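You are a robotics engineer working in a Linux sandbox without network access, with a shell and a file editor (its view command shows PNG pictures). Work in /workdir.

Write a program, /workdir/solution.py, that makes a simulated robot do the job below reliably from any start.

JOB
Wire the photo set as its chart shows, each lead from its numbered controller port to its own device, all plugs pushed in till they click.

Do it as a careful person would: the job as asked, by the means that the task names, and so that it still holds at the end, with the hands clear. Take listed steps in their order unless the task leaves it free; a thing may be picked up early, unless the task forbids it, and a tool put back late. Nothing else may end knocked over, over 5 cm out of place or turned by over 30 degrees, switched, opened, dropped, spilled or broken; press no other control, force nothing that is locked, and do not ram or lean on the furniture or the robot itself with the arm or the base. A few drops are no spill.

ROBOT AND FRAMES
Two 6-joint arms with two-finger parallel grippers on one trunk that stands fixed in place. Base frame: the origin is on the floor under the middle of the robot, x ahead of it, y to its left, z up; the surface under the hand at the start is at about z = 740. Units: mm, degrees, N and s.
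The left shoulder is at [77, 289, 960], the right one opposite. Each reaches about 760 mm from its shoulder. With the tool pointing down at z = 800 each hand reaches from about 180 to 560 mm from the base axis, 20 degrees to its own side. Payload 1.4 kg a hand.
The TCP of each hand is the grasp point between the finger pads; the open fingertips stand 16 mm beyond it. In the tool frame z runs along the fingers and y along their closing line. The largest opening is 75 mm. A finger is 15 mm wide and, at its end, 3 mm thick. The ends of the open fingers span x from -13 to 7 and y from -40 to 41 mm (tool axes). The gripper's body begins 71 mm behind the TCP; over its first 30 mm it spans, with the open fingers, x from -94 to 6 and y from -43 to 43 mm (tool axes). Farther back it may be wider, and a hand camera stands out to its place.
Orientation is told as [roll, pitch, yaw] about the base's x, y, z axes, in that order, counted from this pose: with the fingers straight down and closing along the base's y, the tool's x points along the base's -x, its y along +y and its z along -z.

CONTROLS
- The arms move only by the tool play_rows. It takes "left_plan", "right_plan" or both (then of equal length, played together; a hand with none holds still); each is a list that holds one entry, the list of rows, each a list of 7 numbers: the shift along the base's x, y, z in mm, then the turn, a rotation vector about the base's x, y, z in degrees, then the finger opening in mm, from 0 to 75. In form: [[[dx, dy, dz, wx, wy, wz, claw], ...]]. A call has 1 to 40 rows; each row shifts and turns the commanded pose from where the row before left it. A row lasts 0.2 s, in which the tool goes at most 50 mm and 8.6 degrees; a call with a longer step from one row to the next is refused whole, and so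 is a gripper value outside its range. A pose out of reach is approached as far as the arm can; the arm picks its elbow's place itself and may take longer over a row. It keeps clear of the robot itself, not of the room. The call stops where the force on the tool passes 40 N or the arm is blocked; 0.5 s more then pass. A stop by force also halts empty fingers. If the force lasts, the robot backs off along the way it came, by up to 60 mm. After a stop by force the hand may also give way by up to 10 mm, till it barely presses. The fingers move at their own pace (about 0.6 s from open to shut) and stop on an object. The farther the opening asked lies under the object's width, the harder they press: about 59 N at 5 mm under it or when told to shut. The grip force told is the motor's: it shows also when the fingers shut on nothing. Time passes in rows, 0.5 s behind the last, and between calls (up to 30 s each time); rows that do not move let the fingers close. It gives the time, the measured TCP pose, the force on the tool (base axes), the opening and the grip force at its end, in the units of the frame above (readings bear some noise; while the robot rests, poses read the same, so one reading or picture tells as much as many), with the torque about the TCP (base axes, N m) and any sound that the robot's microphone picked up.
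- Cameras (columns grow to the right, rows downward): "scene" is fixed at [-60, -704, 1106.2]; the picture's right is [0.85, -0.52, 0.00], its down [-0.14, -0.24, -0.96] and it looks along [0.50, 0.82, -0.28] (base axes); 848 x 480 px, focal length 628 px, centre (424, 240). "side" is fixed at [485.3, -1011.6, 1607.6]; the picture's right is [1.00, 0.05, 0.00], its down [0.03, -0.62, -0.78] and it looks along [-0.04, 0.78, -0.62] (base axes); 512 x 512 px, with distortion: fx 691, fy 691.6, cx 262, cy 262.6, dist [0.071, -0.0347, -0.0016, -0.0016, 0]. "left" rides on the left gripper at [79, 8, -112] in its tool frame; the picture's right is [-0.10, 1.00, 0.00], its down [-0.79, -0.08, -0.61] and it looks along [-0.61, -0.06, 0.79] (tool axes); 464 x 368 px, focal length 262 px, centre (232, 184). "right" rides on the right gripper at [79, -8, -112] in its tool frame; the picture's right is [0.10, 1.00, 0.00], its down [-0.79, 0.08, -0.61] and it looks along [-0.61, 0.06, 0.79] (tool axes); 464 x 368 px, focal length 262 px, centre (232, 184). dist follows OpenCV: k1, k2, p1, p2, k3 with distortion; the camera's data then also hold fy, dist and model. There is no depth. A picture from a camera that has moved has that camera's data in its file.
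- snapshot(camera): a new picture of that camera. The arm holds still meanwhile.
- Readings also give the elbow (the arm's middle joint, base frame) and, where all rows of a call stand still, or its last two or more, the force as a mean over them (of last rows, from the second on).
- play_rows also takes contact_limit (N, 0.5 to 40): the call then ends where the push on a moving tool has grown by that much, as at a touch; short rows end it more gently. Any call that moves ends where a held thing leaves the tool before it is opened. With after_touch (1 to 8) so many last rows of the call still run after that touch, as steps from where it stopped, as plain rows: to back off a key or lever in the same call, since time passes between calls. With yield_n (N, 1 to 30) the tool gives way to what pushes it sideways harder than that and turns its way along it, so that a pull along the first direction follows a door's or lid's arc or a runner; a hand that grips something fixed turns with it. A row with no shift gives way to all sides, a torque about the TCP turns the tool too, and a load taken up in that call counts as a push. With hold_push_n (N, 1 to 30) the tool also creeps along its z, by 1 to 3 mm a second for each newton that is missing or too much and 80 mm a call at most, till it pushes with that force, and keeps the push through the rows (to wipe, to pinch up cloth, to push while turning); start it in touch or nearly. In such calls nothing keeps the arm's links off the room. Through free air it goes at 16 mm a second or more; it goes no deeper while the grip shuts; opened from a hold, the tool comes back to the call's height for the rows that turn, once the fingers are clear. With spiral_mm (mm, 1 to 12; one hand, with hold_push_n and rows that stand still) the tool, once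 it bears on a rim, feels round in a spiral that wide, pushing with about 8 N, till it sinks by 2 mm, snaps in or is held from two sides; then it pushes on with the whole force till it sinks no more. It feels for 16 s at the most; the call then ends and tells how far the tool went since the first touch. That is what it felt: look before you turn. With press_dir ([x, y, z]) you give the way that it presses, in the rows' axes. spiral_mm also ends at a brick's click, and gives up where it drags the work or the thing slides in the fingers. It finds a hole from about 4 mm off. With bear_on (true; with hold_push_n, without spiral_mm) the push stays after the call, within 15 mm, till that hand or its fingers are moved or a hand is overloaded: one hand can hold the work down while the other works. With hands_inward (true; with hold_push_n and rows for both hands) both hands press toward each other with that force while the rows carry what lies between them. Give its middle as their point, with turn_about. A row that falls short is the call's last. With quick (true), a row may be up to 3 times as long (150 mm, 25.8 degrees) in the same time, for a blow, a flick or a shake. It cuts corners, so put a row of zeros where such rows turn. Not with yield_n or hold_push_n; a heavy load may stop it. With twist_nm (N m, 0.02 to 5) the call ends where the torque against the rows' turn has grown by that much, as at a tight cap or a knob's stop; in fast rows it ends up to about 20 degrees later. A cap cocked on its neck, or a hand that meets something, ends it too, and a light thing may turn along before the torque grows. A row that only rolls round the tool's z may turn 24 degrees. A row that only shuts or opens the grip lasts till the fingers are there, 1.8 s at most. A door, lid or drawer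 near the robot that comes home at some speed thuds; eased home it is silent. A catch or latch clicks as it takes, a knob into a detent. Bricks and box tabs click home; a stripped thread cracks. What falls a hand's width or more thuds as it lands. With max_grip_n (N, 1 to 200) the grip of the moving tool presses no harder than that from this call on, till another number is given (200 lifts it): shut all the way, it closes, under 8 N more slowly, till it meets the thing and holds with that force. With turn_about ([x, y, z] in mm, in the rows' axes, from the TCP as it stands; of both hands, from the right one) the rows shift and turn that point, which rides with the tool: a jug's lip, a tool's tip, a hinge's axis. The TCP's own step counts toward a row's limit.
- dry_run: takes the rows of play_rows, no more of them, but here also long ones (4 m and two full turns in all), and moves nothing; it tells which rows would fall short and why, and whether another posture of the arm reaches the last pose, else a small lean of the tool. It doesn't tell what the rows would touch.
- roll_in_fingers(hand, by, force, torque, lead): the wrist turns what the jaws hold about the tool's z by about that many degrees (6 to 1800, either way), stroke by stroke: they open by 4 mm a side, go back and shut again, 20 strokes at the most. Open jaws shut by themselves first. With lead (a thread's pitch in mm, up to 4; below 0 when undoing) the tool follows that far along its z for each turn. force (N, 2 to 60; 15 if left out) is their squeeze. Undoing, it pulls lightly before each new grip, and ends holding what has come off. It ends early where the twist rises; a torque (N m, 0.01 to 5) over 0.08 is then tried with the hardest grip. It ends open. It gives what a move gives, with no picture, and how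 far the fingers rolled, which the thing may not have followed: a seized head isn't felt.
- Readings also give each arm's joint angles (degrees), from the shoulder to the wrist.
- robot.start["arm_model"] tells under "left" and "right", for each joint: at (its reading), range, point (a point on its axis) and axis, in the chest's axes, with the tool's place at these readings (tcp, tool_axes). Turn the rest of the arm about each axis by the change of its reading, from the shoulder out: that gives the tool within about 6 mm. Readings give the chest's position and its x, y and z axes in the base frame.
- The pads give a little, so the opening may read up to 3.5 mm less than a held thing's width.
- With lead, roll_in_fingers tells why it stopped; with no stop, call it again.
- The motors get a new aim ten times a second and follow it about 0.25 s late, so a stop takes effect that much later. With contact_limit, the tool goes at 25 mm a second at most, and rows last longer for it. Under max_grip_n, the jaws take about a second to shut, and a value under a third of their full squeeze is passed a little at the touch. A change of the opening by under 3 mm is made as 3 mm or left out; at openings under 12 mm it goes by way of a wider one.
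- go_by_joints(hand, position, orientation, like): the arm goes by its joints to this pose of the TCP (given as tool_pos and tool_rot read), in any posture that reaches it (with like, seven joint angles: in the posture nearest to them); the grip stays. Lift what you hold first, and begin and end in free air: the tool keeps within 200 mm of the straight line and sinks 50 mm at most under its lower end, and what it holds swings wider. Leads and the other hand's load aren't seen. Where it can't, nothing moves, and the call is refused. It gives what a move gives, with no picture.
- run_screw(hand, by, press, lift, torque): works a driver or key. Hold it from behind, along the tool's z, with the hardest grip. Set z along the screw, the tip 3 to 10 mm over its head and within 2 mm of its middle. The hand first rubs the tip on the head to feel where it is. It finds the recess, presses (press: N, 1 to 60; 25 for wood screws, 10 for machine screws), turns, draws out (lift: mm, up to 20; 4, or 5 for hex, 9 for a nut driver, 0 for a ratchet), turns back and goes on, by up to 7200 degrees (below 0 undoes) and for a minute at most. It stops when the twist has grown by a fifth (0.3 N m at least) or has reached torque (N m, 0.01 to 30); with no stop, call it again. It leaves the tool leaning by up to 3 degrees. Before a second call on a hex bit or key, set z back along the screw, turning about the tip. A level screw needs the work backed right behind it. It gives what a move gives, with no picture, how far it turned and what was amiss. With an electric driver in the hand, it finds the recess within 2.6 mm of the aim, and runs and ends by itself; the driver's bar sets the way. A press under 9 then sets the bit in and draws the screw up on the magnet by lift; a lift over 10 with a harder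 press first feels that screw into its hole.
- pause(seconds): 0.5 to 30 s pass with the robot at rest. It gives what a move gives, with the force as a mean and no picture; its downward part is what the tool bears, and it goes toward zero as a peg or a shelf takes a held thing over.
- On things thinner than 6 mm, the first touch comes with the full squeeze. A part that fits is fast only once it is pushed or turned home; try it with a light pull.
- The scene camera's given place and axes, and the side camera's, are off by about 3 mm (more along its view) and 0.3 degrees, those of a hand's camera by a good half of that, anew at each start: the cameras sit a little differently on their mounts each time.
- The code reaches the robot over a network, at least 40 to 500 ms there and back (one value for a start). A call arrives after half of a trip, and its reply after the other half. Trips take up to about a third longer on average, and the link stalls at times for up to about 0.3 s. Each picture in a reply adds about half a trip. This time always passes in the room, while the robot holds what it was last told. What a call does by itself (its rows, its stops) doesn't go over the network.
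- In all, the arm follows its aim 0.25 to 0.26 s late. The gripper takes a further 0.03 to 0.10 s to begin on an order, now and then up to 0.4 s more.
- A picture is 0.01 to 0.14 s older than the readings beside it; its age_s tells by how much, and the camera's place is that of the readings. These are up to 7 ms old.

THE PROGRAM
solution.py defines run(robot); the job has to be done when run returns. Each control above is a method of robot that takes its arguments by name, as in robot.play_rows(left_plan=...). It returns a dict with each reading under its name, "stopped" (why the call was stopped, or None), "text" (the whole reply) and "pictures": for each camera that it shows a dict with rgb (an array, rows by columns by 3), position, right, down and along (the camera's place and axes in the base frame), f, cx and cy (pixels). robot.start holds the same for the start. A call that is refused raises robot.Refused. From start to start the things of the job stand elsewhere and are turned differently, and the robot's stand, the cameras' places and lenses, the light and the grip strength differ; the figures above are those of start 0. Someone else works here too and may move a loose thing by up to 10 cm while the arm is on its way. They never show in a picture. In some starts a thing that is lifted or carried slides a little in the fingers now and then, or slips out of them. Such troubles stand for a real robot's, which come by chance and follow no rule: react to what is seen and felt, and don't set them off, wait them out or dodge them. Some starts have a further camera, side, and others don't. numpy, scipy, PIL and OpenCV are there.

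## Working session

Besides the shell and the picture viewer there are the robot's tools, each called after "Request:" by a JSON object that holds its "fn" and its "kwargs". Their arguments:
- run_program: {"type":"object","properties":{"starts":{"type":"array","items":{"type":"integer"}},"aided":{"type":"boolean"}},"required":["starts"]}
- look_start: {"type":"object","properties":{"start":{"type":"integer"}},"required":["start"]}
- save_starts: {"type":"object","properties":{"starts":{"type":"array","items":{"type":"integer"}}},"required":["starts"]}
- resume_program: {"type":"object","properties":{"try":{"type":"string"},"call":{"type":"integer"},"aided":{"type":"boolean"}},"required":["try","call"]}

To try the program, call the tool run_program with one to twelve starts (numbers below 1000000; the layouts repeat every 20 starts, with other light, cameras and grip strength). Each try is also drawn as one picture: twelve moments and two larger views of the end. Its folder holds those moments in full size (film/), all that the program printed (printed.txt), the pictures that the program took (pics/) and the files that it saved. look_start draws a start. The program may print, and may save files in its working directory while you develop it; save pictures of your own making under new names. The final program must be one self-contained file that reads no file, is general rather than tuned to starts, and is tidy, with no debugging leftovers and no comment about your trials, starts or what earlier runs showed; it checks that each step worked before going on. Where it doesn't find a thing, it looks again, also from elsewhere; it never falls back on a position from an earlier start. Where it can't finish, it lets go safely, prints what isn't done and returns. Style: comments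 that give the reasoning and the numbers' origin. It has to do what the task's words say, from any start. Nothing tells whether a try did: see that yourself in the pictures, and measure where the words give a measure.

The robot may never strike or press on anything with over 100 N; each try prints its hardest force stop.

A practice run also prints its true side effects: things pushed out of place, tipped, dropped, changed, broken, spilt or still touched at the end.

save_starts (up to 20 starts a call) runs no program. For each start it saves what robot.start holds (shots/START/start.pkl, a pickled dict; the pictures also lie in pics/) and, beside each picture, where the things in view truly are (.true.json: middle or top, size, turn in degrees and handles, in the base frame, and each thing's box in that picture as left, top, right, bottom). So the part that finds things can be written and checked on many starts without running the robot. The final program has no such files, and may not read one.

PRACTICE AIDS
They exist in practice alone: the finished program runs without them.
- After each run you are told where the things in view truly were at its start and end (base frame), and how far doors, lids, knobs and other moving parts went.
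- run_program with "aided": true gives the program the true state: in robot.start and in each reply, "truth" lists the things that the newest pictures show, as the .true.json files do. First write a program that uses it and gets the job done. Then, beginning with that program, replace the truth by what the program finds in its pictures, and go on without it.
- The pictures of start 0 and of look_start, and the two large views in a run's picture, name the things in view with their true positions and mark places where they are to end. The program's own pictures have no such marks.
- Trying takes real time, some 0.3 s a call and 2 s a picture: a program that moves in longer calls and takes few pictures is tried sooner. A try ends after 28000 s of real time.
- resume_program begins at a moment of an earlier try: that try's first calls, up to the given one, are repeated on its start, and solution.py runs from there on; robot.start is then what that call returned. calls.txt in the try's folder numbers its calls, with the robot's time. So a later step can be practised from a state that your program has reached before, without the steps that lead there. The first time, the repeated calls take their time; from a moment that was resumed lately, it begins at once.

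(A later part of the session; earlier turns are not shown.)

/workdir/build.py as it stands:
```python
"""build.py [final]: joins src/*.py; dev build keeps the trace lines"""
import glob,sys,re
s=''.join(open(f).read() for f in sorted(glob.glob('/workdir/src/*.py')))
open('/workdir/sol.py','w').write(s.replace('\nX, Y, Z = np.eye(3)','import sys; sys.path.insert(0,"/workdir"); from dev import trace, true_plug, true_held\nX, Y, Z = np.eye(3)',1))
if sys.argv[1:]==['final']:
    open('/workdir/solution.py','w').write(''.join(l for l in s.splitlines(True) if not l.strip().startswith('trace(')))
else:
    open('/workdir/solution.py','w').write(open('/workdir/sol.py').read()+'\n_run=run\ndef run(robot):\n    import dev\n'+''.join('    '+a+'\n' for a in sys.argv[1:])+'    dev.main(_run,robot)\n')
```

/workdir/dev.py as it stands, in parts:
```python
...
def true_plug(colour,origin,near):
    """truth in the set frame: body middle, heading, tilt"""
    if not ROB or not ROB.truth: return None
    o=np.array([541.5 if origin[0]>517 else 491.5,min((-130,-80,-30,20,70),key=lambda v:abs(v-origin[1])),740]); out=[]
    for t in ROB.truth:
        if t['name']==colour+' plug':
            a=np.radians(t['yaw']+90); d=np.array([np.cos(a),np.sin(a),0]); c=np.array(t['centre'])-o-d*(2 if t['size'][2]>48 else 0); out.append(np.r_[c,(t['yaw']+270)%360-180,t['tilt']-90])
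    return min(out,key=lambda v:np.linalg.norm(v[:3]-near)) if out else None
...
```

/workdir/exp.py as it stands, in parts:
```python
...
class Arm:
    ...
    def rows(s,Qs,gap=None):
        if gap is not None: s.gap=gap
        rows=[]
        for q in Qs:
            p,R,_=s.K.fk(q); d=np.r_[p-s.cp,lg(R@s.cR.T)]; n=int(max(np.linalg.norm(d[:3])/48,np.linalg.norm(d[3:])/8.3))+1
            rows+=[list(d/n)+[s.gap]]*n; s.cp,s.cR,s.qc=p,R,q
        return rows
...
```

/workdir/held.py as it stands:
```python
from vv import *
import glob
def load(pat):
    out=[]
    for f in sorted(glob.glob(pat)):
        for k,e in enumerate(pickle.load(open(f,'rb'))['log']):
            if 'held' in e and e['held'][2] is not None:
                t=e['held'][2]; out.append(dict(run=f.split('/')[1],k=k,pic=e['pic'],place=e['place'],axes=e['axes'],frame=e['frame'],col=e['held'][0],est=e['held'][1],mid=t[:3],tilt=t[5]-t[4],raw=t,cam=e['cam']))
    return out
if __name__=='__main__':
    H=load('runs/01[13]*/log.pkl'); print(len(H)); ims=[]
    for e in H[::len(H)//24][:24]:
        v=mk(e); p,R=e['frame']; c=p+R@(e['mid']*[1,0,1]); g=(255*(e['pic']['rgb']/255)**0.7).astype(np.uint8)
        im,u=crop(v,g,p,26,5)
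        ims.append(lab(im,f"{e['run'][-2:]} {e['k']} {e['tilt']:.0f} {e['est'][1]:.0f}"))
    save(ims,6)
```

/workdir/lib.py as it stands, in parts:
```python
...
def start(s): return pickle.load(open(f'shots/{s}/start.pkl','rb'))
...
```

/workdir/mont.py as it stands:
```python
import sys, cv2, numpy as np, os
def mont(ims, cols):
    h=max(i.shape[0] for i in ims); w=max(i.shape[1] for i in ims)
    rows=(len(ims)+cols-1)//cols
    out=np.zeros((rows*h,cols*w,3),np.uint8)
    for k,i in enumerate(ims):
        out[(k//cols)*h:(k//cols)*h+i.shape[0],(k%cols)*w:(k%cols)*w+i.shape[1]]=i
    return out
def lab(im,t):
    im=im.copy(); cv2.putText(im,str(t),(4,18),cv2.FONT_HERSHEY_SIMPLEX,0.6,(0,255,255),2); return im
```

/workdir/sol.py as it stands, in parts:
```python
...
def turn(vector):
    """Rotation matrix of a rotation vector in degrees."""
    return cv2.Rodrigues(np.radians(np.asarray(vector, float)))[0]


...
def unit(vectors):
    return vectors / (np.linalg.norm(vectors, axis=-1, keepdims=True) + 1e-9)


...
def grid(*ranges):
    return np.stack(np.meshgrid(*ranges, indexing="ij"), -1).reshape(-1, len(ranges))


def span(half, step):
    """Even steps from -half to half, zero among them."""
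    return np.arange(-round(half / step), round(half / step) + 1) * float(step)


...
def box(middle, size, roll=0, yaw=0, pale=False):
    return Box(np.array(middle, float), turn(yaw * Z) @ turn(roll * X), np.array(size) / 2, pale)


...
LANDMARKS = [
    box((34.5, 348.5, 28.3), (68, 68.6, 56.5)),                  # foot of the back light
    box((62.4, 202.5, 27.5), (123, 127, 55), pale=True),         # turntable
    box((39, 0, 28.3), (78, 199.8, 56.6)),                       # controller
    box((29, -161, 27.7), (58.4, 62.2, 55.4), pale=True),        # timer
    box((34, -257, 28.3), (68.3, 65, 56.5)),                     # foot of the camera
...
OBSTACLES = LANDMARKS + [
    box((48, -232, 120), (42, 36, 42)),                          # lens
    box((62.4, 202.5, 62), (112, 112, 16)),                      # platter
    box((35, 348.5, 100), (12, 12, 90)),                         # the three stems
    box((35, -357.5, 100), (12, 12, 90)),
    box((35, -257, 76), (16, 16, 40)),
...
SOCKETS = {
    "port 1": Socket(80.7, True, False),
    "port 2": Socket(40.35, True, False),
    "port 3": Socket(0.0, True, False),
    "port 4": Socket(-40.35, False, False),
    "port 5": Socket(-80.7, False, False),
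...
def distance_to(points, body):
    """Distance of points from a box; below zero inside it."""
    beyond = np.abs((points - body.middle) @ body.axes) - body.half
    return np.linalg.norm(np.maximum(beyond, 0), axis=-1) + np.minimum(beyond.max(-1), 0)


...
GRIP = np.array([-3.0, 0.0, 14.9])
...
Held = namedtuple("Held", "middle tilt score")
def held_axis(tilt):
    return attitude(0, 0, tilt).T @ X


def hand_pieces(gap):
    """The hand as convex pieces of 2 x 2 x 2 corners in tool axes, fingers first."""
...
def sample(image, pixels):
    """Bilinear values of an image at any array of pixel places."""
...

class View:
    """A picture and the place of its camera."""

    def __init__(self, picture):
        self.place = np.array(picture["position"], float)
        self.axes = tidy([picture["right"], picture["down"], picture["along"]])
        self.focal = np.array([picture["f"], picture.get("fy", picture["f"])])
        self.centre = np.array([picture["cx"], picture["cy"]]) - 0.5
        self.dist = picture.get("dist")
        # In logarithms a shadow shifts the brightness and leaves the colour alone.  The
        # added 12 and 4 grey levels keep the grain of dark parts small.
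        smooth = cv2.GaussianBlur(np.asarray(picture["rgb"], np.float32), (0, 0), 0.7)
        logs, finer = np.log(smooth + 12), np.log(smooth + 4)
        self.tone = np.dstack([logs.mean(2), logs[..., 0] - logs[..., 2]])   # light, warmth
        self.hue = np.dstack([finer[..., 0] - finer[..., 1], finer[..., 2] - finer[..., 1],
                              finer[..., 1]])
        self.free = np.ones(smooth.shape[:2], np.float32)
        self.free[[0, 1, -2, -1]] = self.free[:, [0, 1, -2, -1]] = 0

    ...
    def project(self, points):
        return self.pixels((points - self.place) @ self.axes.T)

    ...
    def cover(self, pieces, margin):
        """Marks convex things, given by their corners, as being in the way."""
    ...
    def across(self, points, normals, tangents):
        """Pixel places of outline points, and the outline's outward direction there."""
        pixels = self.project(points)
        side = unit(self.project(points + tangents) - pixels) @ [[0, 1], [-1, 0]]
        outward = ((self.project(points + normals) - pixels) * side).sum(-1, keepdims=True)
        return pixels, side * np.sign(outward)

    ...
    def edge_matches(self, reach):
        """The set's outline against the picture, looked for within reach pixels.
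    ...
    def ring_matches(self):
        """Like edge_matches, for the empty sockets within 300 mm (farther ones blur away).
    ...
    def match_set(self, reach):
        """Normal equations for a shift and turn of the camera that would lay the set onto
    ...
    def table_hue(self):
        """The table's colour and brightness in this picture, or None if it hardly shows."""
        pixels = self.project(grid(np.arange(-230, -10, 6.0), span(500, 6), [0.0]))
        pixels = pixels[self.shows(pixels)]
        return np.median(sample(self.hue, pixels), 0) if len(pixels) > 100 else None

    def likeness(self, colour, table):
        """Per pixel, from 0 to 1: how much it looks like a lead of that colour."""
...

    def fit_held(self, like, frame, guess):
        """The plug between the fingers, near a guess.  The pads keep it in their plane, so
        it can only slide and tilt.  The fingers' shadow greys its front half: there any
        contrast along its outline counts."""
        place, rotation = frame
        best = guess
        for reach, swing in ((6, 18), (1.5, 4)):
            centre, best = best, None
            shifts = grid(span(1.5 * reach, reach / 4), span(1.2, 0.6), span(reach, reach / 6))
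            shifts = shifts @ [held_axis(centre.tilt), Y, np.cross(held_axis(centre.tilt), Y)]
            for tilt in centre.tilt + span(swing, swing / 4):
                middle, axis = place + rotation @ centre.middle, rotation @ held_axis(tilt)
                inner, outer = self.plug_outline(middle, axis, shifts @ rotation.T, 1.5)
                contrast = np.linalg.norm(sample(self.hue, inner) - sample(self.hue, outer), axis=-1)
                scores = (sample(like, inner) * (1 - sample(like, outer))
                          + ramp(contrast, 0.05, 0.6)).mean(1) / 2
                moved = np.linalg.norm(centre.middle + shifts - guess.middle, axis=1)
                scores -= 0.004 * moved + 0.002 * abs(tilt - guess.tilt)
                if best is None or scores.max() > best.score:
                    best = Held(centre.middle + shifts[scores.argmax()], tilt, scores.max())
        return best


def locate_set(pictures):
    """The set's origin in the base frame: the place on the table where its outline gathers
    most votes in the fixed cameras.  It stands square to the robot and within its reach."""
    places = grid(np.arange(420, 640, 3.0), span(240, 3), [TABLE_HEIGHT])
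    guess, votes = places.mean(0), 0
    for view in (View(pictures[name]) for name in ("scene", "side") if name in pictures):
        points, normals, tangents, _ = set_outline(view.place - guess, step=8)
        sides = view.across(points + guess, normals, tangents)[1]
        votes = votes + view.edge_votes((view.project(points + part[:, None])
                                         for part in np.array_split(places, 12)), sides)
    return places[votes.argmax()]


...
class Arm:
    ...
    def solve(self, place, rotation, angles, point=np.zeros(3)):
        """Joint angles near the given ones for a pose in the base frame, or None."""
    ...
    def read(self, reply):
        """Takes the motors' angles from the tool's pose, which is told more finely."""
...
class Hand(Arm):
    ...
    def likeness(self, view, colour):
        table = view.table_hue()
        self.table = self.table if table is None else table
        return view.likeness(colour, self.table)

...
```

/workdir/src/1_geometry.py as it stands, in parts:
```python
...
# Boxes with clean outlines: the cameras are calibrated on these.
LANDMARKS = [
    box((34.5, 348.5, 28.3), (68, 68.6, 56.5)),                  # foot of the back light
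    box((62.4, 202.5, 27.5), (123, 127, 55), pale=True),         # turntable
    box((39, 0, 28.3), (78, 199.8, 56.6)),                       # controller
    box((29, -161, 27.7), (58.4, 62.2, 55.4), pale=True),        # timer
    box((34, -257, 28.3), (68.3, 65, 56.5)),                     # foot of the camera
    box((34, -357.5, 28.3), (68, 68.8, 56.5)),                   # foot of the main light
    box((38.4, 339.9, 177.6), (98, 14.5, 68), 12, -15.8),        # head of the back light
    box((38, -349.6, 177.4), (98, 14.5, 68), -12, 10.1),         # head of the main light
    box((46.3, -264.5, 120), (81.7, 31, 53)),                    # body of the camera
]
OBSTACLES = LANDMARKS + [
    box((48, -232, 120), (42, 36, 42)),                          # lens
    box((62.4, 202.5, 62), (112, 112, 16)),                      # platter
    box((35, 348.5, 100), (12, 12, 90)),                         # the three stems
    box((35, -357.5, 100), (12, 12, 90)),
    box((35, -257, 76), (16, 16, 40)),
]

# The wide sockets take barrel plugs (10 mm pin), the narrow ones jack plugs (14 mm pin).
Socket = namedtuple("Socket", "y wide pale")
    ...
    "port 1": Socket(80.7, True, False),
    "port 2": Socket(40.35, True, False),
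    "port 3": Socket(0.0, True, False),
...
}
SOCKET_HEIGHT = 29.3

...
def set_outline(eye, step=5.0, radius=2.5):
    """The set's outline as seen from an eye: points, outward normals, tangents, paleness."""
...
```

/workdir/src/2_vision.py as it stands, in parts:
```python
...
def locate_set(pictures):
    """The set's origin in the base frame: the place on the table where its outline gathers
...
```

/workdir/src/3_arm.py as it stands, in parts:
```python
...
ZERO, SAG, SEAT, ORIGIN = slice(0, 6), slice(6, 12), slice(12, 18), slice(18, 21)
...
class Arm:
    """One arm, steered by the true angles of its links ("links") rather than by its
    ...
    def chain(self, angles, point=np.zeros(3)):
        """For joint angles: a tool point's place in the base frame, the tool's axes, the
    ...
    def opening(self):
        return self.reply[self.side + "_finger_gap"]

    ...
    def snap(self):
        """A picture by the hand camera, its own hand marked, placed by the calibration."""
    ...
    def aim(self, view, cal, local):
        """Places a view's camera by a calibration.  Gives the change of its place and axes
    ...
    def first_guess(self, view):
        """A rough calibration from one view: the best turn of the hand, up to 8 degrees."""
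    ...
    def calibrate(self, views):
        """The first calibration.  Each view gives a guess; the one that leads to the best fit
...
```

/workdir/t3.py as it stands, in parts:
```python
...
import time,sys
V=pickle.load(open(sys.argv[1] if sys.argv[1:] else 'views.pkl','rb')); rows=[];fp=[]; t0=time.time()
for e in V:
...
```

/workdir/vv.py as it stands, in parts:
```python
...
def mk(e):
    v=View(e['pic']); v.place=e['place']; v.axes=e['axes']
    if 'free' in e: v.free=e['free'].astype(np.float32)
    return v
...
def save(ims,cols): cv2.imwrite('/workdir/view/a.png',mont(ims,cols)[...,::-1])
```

```bash
cd /workdir && python - <<'E'
s=open('src/2_vision.py').read()
a=s.index('    def fit_held'); b=s.index('def locate_set')
new='''    def fit_held(self, like, frame, guess):
        """The plug between the fingers, near a guess.  The camera sees it from behind, as a
        row of rims whose spacing tells its tilt.  A shift along the line of sight does not
        show; the first touch on the box makes up for that."""
        place, rotation = frame
        middle, side = place + rotation @ guess.middle, rotation @ Y
        shifts = grid(span(2, 0.4), span(7, 0.25))
        dislike, shifts = 0.03 * np.abs(shifts[:, 1]), shifts @ [side, np.cross(unit(middle - self.place), side)]
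        best = guess._replace(score=-1)
        # From 50 degrees on, the front rim hides behind the rear one.
        for tilt in [tilt for tilt in guess.tilt + span(24, 1) if tilt < 50]:
            axis, scores = rotation @ held_axis(tilt), 0
            for along, radius, angles, contrast, inside, outside in HELD_RIMS:
                radial = np.array([turn(angle * axis) @ np.cross(side, axis) for angle in angles])
                points = middle + along * axis + radius * radial
                sides = self.across(points, radial, np.cross(axis, radial))[1]
                pixels = self.project(points + shifts[:, None])
                step = sample(self.vivid, pixels - sides) - sample(self.vivid, pixels + sides)
                step /= np.linalg.norm(step, axis=-1, keepdims=True) + 0.2
                scores += (contrast * np.linalg.norm(step.mean(1), axis=-1)
                           + (inside * sample(like, pixels - sides)
                              + outside * sample(like, pixels + sides)).mean(1))
            # A plug mostly stays as it was gripped: a change has to show clearly.
            scores -= dislike + 0.03 * abs(tilt - guess.tilt)
            if scores.max() > best.score:
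                best = Held(guess.middle + shifts[scores.argmax()] @ rotation, tilt, scores.max())
        return best


'''
s=s[:a]+new+s[b:]
s=s.replace('''class View:
''','''# The rims that show of a held plug: place along it, radius, the arc that shows (from the top),
# and how much its contrast and the lead's colour inside and outside count.
HELD_RIMS = [
    (12.2, 5.6, span(60, 10), 1.0, 0.6, -0.6),                      # front
    (-12.2, 5.65, np.r_[70:131:10, -130:-69:10], 0.6, 0.5, 0),      # rear, at its sides
    (-12.2, 5.5, span(60, 10), 1.4, 0, 0),                          # rear, against the body
    (-13.0, 3.8, span(80, 20), 0.9, 0, 0),                          # foot of the strain relief
]


class View:
''')
s=s.replace('''        self.hue = np.dstack''','''        self.vivid = 2 * logs - logs.mean(2, keepdims=True)                  # colour counts twice
        self.hue = np.dstack''')
open('src/2_vision.py','w').write(s)
E
python build.py; cat > t12.py <<'E'
from held import *
import time
H=load('runs/01[13]*/log.pkl'); E=[]; t0=time.time()
for e in H:
    v=mk(e); tb=v.table_hue(); like=v.likeness(e['col'],tb if tb is not None else np.array([.2,-.3,5]))
    h=v.fit_held(like,e['frame'],Held(np.array([0,0,1.5]),42 if e['tilt']>39 else 35,0)); d=h.middle-e['mid']; a=held_axis(e['tilt'])
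    E.append((h.tilt-e['tilt'],d@a,d[1],d@np.cross(a,Y),h.score,h.middle[1]*(1 if e['cam']=='left' else -1)))
print(np.percentile(E,[0,5,25,50,75,95,100],axis=0).T,(time.time()-t0)/len(H))
E
python t12.py
cat > refit.py <<'E'
from vv import *
import sol,glob,random
V=[e for e in pickle.load(open('views.pkl','rb'))]
for f in glob.glob('runs/013*/log.pkl'):
    for k,e in enumerate(pickle.load(open(f,'rb'))['log']):
        if 'place' in e:
            v=mk(e); p,R=e['frame']; v.cover([p-R@GRIP+pc@R.T for pc in hand_pieces(e['gap'])[:-3]],4); V.append(dict(pic=e['pic'],place=e['place'],axes=e['axes'],free=v.free>0))
random.seed(0); random.shuffle(V); V=[mk(e) for e in V]
V=[v for v in V if (lambda c:c[2]>0.7*c[3] and c[3]>140)(v.match_set(3))][:130]; print(len(V))
for n,y in zip(SOCKETS,(80,40,0,-40,-80,345,200,-160,-255,-355)): SOCKETS[n]=SOCKETS[n]._replace(y=y)
sol.SOCKET_HEIGHT=30.
P=np.array([[34.5,345,28.3,68,68.6,56.5,0,0],[62.4,200,27.5,123,127,55,0,0],[39,0,28.3,78,199.8,56.6,0,0],[29,-160,27.7,58.4,62.2,55.4,0,0],[34,-255,28.3,68.3,65,56.5,0,0],[34,-355,28.3,68,68.8,56.5,0,0],[38.4,336.5,177,98,14.5,68,12,-15.8],[38,-347,177,98,14.5,68,-12,10.1],[46.3,-262.5,120,81.7,31,53,0,0]])
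for v in V: v.place=v.place*[1,.991,1]; v.p0=v.place.copy()
def setP():
    for k,p in enumerate(P): LANDMARKS[k]=OBSTACLES[k]=box(p[:3],p[3:6],p[6],p[7],LANDMARKS[k].pale)
for it,reach in enumerate((5,4,3,3,2,2,2,2)):
    setP(); Hs=np.zeros((72,72)); g=np.zeros(72); back=[]; fit=0;tot=0
    for v in V:
        ed=v.edge_matches(reach); ri=v.ring_matches(); pts,sides,miss,w=(np.concatenate(x) for x in zip((*ed[:3],ed[3]/8),ri)); fit+=(ed[3]*(abs(ed[2])<0.7)).sum(); tot+=len(ed[0])
        sl=np.stack([((v.project(pts+0.1*a)-v.project(pts))*sides).sum(1)*10 for a in(X,Y,Z)],1); A=-np.c_[sl,np.radians(np.cross(pts-v.place,sl))]
        var=.16+.25*(sl**2).sum(1); w=w/var/(1+miss**2/(2*var+(reach/3)**2))**2; B=np.zeros((len(pts),72))
        idx=np.argmin([abs(distance_to(ed[0],b)) for b in LANDMARKS],0)
        for k,b in enumerate(LANDMARKS):
            m=np.nonzero(idx==k)[0]; loc=(pts[m]-b.middle)@b.axes; sg=np.sign(loc)*(abs(loc)>b.half-3)
            B[m,8*k:8*k+3]=sl[m]; B[m,8*k+3:8*k+6]=(sl[m]@b.axes)*sg/2; r=np.radians(np.cross(pts[m]-b.middle,sl[m])); B[m,8*k+6]=r@b.axes[:,0]; B[m,8*k+7]=r[:,2]
        Aw=A*w[:,None]; Haa=Aw.T@A+np.diag([1/25]*3+[1/4]*3); ga=Aw.T@miss+np.r_[(v.p0-v.place)/25,0,0,0]; Hab=Aw.T@B; K=np.linalg.inv(Haa)
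        Hs+=(B*w[:,None]).T@B-Hab.T@K@Hab; g+=B.T@(w*miss)-Hab.T@K@ga; back.append((K,ga,Hab))
    for k in range(6):
        for row,val in(({1:1},0),({6:1},0),({7:1},0),({0:1,3:-.5},-(P[k,0]-P[k,3]/2))):
            r=np.zeros(72)
            for j,c in row.items(): r[8*k+j]=c
            Hs+=1e5*np.outer(r,r); g+=1e5*r*val
    d=np.linalg.solve(Hs+np.eye(72)*.05,g) if it else np.zeros(72); P+=d.reshape(9,8)
    for v,(K,ga,Hab) in zip(V,back):
        x=K@(ga-Hab@d); v.place=v.place+x[:3]; v.axes=v.axes@turn(x[3:]).T
    print(it,fit/tot,abs(d).max())
print(P); print('bottom',P[:,2]-P[:,5]/2)
E
python refit.py
```

```text
[[-10.2  -7.9  -2.8  -1.4  -0.2   1.9   9. ]
 [ -5.2  -1.7  -0.1   1.    2.    4.7   8. ]
 [ -2.5  -2.1  -0.9  -0.1   1.4   3.4   4.1]
 [ -6.7  -3.6  -1.5  -0.6   0.4   1.7   2.9]
 [  1.7   1.9   2.2   2.3   2.5   2.8   2.9]
 [ -2.   -2.   -1.6  -0.4   0.6   1.6   2. ]] 0.2600620971931206
130
0 0.5746065 0.0
1 0.71814686 1.846157042650489
2 0.81070733 0.5507517273024339
3 0.8217003 0.29870947101740897
4 0.82385415 0.1810665678680187
5 0.8253012 0.1983367682040519
6 0.8263269 0.17389595043349548
7 0.82656884 0.1491515872555846
[[  34.1  345.    29.3   68.2   67.9   55.8    0.    -0. ]
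 [  61.3  200.    29.4  122.6  124.2   54.4   -0.    -0. ]
 [  38.8    0.    29.4   77.7  197.8   55.9   -0.     0. ]
 [  28.7 -160.    29.6   57.3   60.8   54.7   -0.     0. ]
 [  34.  -255.    29.3   68.    64.1   56.     0.     0. ]
 [  33.6 -355.    29.3   67.2   68.    56.1    0.     0. ]
 [  38.4  337.9  177.1   98.3   15.5   68.3   11.8  -15. ]
 [  38.6 -348.   177.2   98.    15.5   68.1  -11.8    9.9]
 [  46.3 -263.   120.7   81.2   31.    52.6    0.3    0.3]]
bottom [  1.4   2.2   1.4   2.2   1.3   1.3 142.9 143.2  94.4]
```

```bash
cd /workdir && python - <<'E'
s=open('src/1_geometry.py').read()
a=s.index('LANDMARKS = ['); b=s.index('# The wide sockets')
s=s[:a]+'''LANDMARKS = [
    box((34, 345, 29.4), (68, 68, 56)),                          # foot of the back light
    box((61.3, 200, 29.4), (122.6, 124, 54.5), pale=True),       # turntable
    box((39, 0, 29.4), (78, 198, 56)),                           # controller
    box((28.7, -160, 29.4), (57.4, 61, 54.5), pale=True),        # timer
    box((34, -255, 29.4), (68, 64, 56)),                         # foot of the camera
    box((34, -355, 29.4), (68, 68, 56)),                         # foot of the main light
    box((38.5, 338, 177.2), (98, 15.5, 68), 12, -15),            # head of the back light
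    box((38.5, -348, 177.2), (98, 15.5, 68), -12, 10),           # head of the main light
    box((46.3, -263, 120.7), (81, 31, 52.6)),                    # body of the camera
]
OBSTACLES = LANDMARKS + [
    box((48, -230, 120.7), (42, 36, 42)),                        # lens
    box((62, 200, 63), (112, 112, 16)),                          # platter
    box((35, 345, 100), (12, 12, 90)),                           # the three stems
    box((35, -355, 100), (12, 12, 90)),
    box((35, -255, 76), (16, 16, 40)),
]

'''+s[b:]
for o,n in (('80.7, T','80, T'),('40.35, T','40, T'),('(0.0, T','(0, T'),('-40.35','-40'),('-80.7','-80'),('348.5','345'),('202.5','200'),('-161.0','-160'),('-257.0','-255'),('-357.5','-355'),('HEIGHT = 29.3','HEIGHT = 30.0')): s=s.replace(o,n)
open('src/1_geometry.py','w').write(s)
s=open('src/2_vision.py').read()
s=s.replace("grid(span(2, 0.4), span(7, 0.25))","grid(span(3, 0.5), span(7, 0.25))")
open('src/2_vision.py','w').write(s)
E
sed -i 's/541.5 if origin\[0\]>517 else 491.5/540 if origin[0]>515 else 490/' dev.py
python build.py; cat > t13.py <<'E'
from vv import *
import glob,sys,time
class Fake:
    def __init__(s,st): s.start=st; s.e=None
    def snapshot(s,camera): return dict(pictures={camera:s.e['pic']})
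ims=[]
for f in sorted(glob.glob(sys.argv[1])):
    D=pickle.load(open(f,'rb')); R=Fake(D['start']); o=locate_set(R.start['pictures']); print(f,o)
    for side in ('right','left'):
        A=Arm(R,side,o); views=[]; E=[e for e in D['log'] if e['cam']==side and 'place' not in e][:6]
        for e in E:
            R.e=e; A.read(e['read']); views.append(A.snap())
        ok=A.calibrate(views); print(side,ok,A.cal[ZERO],A.cal[SAG].round(2).tolist(),A.cal[SEAT],A.cal[ORIGIN])
        if sys.argv[2:]==[side]:
            for v,e in zip(views,E):
                im=e['pic']['rgb'].copy()
                for q in v.project(set_outline(v.place)[0]): cv2.circle(im,tuple(q.round().astype(int)),0,(255,0,255),-1)
                ims.append(im)
if ims: save(ims,3)
E
python t13.py 'runs/013_start0/log.pkl' left
```

```text
runs/013_start0/log.pkl [540. -33. 740.]
   cal [0.96, 0.98, 0.95, 0.93, 0.9, 0.89]
   cal [0.96, 0.98, 0.96, 0.93, 0.9, 0.89]
   cal [0.96, 0.98, 0.96, 0.93, 0.9, 0.89]
   cal [0.96, 0.98, 0.96, 0.93, 0.9, 0.89]
   cal [0.96, 0.98, 0.96, 0.93, 0.9, 0.89]
   cal [0.96, 0.98, 0.96, 0.93, 0.9, 0.88]
right True [ 0.5 -0.7  0.6 -2.9  1.  -0.6] [-0.13, 0.08, -0.02, 0.55, -0.06, 0.07] [-1.  -1.  -0.7  0.  -0.2  0. ] [547.6 -31.2 739.3]
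   cal [0.89, 0.51, 0.23, 0.12, 0.21, 0.67]
   cal [0.9, 0.87, 0.87, 0.14, 0.75, 0.92]
   cal [0.9, 0.86, 0.88, 0.16, 0.74, 0.91]
   cal [0.12, 0.3, 0.31, 0.66, 0.29, 0.2]
   cal [0.9, 0.87, 0.86, 0.75, 0.73, 0.89]
   cal [0.9, 0.83, 0.87, 0.17, 0.5, 0.82]
left True [-0.5  0.3 -0.1  4.2  0.  -1. ] [-0.15, 0.08, 0.01, 0.88, 0.03, 0.02] [ 0.7  1.7 -0.6  0.1 -0.3 -0.1] [523.  -26.9 739.9]
```

View /workdir/view/a.png

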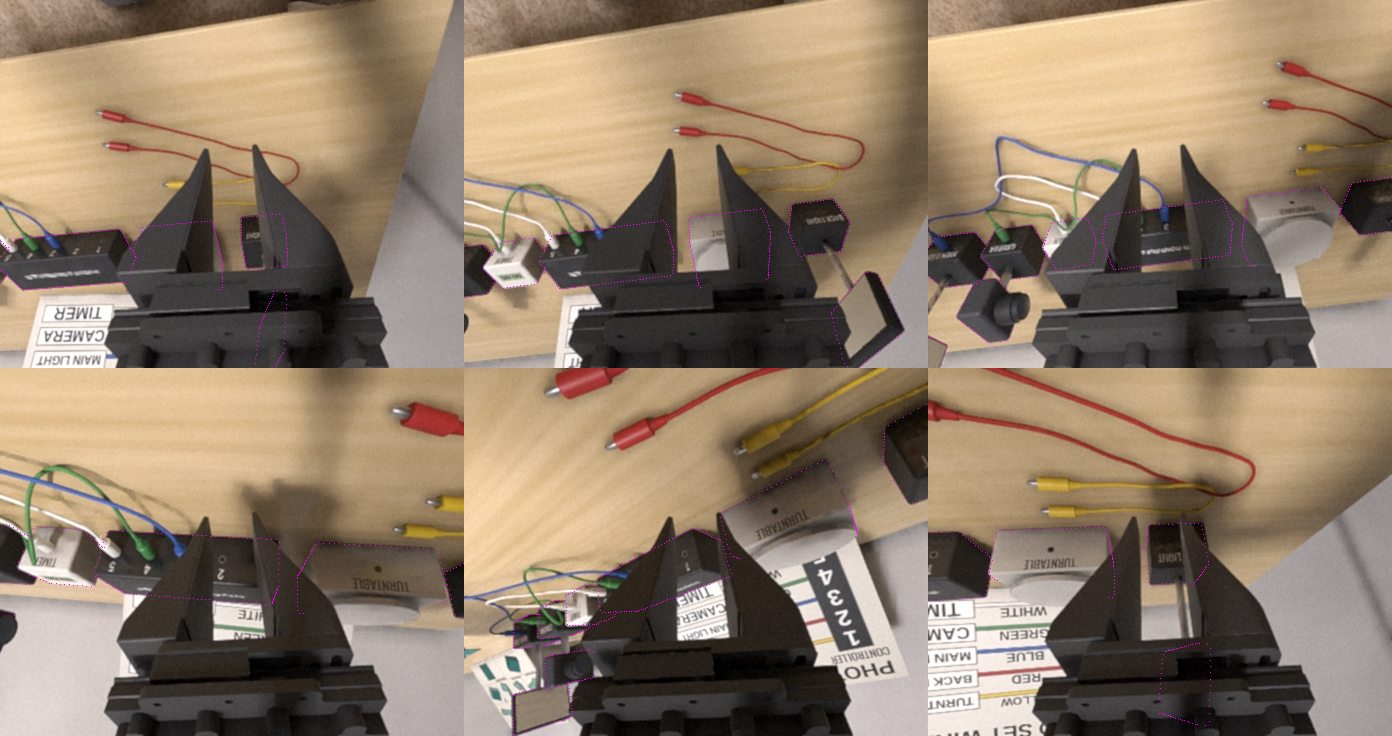

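```bash
cd /workdir && cat > t14.py <<'E'
from vv import *
import glob,sys,sol
import matplotlib; matplotlib.use('Agg'); import matplotlib.pyplot as plt
class Fake:
    def __init__(s,st): s.start=st; s.e=None
    def snapshot(s,camera): return dict(pictures={camera:s.e['pic']})
out={}
for f in sorted(glob.glob(sys.argv[1])):
    D=pickle.load(open(f,'rb')); R=Fake(D['start']); o=locate_set(R.start['pictures']); o=np.array([540 if o[0]>515 else 490,min((-130,-80,-30,20,70),key=lambda v:abs(v-o[1])),740.])
    for side in ('right','left'):
        A=Arm(R,side,o); rows=[]; A.cal[SAG]=0
        for k,e in enumerate(D['log']):
            if e['cam']!=side: continue
            R.e=e; prev=A.motors; A.read(e['read']); v=A.snap(); best=None
            A.cov=np.diag(np.r_[[3.]*6,[1e-3]*15]**2)
            for mode in (0,1):
                if mode==0 and 'place' not in e: continue
                if mode==0: v.place,v.axes=e['place'].copy(),e['axes'].copy()
                else: A.aim(v,A.first_guess(v),np.zeros(6))
                p0=v.place.copy()
                for reach in (12,9,7,5,4,3,2,2):
                    M,g,n,m=v.match_set(reach); M=M+np.diag([1/100]*3+[1/9]*3); x=np.linalg.solve(M,g+np.r_[(p0-v.place)/100,0,0,0]); v.place=v.place+x[:3]; v.axes=v.axes@turn(x[3:]).T
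                if best is None or n/max(m,1)>best[0]: best=(n/max(m,1),v.place.copy(),v.axes.copy(),np.linalg.inv(M),m)
                if best[0]>0.75: break
            if best[0]<0.65 or best[4]<90: continue
            rot=best[2].T@A.seat[1].T; links=A.solve(best[1]+o,rot,v.motors,A.seat[0]); J=np.linalg.inv(A.chain(links,A.seat[0])[2]); sd=np.sqrt(np.diag(J@best[3]@J.T))
            rows.append(np.r_[k,links-v.motors,v.load,sd,v.motors,v.motors-prev,A.opening()])
        out[f.split('/')[1]+side]=np.array(rows)
pickle.dump(out,open('t14.pkl','wb'))
fig,ax=plt.subplots(len(out),6,figsize=(16,2.1*len(out)))
for a,(n,r) in zip(ax,out.items()):
    for j in range(6):
        a[j].errorbar(r[:,7+j] if j else r[:,19],r[:,1+j],r[:,13+j],fmt='none',alpha=.3); a[j].scatter(r[:,7+j] if j else r[:,19],r[:,1+j],c=np.sign(r[:,25+j]),s=10,cmap='bwr'); a[j].set_title(f'{n[4:]} j{j+1}',fontsize=8)
plt.tight_layout(); plt.savefig('view/a.png',dpi=90)
E
python t14.py 'runs/013*/log.pkl'
```

```text
Traceback (most recent call last):
  File "/workdir/t14.py", line 3, in <module>
    import matplotlib; matplotlib.use('Agg'); import matplotlib.pyplot as plt
    ^^^^^^^^^^^^^^^^^
ModuleNotFoundError: No module named 'matplotlib'
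```

View /workdir/view/a.png

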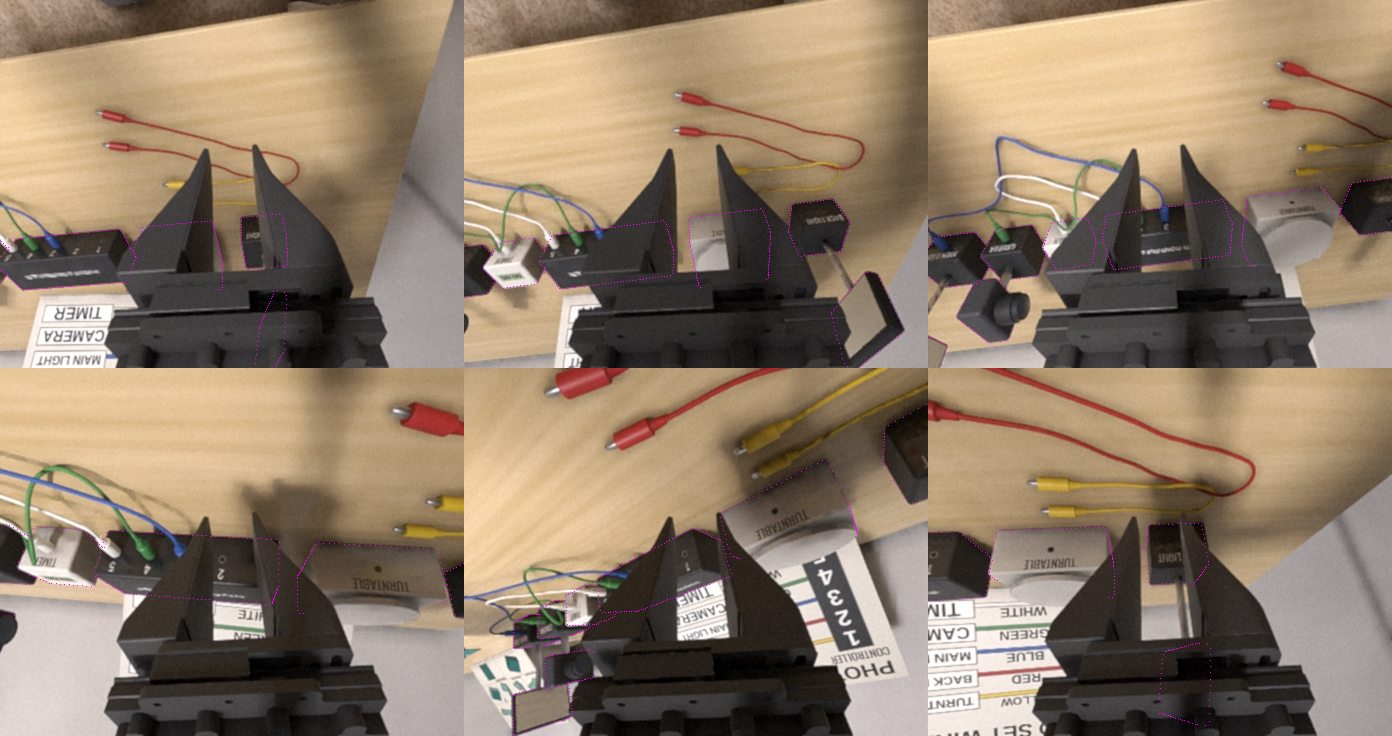

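```bash
cd /workdir; ls; wc -l src/*; cat build.py; cat dev.py
```

```text
__pycache__
an1.py
an10.py
an2.py
an3.py
an4.py
an5.py
an6.py
an7.py
an8.py
an9.py
armk.py
ba.py
ba11.pkl
ba12.pkl
ba3.pkl
ba6.pkl
build.py
cal1.py
dev.py
edge.py
exp.py
geo.py
grip6.pkl
held.py
kin.py
lay.pkl
lib.py
mont.py
o.sh
pics
prep.py
refit.py
runs
shots
show.py
sol.py
solution.py
src
start0
t1.py
t10.py
t11.py
t12.py
t13.py
t14.py
t2.py
t3.out
t3.pkl
t3.py
t4.py
t5.py
t6.py
t7.py
t8.py
t9.pkl
t9.py
view
views.pkl
vv.py
  228 src/1_geometry.py
  287 src/2_vision.py
  331 src/3_arm.py
  223 src/4_hand.py
   15 src/6_run.py
 1084 total
"""build.py [final]: joins src/*.py; dev build keeps the trace lines"""
import glob,sys,re
s=''.join(open(f).read() for f in sorted(glob.glob('/workdir/src/*.py')))
open('/workdir/sol.py','w').write(s.replace('\nX, Y, Z = np.eye(3)','import sys; sys.path.insert(0,"/workdir"); from dev import trace, true_plug, true_held\nX, Y, Z = np.eye(3)',1))
if sys.argv[1:]==['final']:
    open('/workdir/solution.py','w').write(''.join(l for l in s.splitlines(True) if not l.strip().startswith('trace(')))
else:
    open('/workdir/solution.py','w').write(open('/workdir/sol.py').read()+'\n_run=run\ndef run(robot):\n    import dev\n'+''.join('    '+a+'\n' for a in sys.argv[1:])+'    dev.main(_run,robot)\n')
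import numpy as np, pickle, sys, time
np.set_printoptions(precision=1,suppress=True,linewidth=220)
OUT=None; ROB=None; LOG=[]
def trace(*a,view=None,arm=None,**kw):
    global OUT
    if OUT is None: OUT=open('out.txt','w') if ROB else sys.stdout
    pre=f'{ROB.t:.0f}/{ROB.n}' if ROB else ''
    if view is not None and ROB:
        LOG[-1].update(place=view.place.copy(),axes=view.axes.copy(),cal=arm.cal.copy(),frame=arm.frame(),gap=arm.opening()); pre+=f' #{len(LOG)-1}'
    if ROB and LOG: LOG[-1].update({k:[tuple(x) if isinstance(x,tuple) else x for x in v] for k,v in kw.items()})
    print(pre,*[round(float(x),2) if isinstance(x,(float,np.floating)) else x for x in a],file=OUT,flush=True)
class Wrap:
    def __init__(s,r): s.r=r; s.start=r.start; s.Refused=r.Refused; s.t=0; s.n=0; s.truth=r.start.get('truth'); s.last={}
    def __getattr__(s,name):
        def f(**kw):
            r=getattr(s.r,name)(**kw); s.n+=1; s.t=r.get('t',s.t)
            if name=='snapshot':
                s.truth=r.get('truth'); c=kw['camera']; LOG.append(dict(cam=c,pic=r['pictures'][c],truth=s.truth,read=s.last,n=s.n))
            else: s.last={k:v for k,v in r.items() if k not in('pictures','truth','text')}
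            return r
        return f
def true_plug(colour,origin,near):
    """truth in the set frame: body middle, heading, tilt"""
    if not ROB or not ROB.truth: return None
    o=np.array([540 if origin[0]>515 else 490,min((-130,-80,-30,20,70),key=lambda v:abs(v-origin[1])),740]); out=[]
    for t in ROB.truth:
        if t['name']==colour+' plug':
            a=np.radians(t['yaw']+90); d=np.array([np.cos(a),np.sin(a),0]); c=np.array(t['centre'])-o-d*(2 if t['size'][2]>48 else 0); out.append(np.r_[c,(t['yaw']+270)%360-180,t['tilt']-90])
    return min(out,key=lambda v:np.linalg.norm(v[:3]-near)) if out else None
def main(run,robot):
    global ROB
    ROB=Wrap(robot); t0=time.time()
    try: run(ROB)
    finally:
        trace('END real',round(time.time()-t0),'cpu',round(time.process_time())); pickle.dump(dict(start=robot.start,log=LOG),open('log.pkl','wb'))
def true_held(colour,arm):
    """true middle in tool axes from GRIP, true yaw-hand yaw, true pitch"""
    p,R=arm.frame(); t=true_plug(colour,arm.cal[18:21],p)
    return None if t is None else np.r_[R.T@(t[:3]-p),t[3]-arm.pose()[3],t[4],arm.pose()[5]]
```

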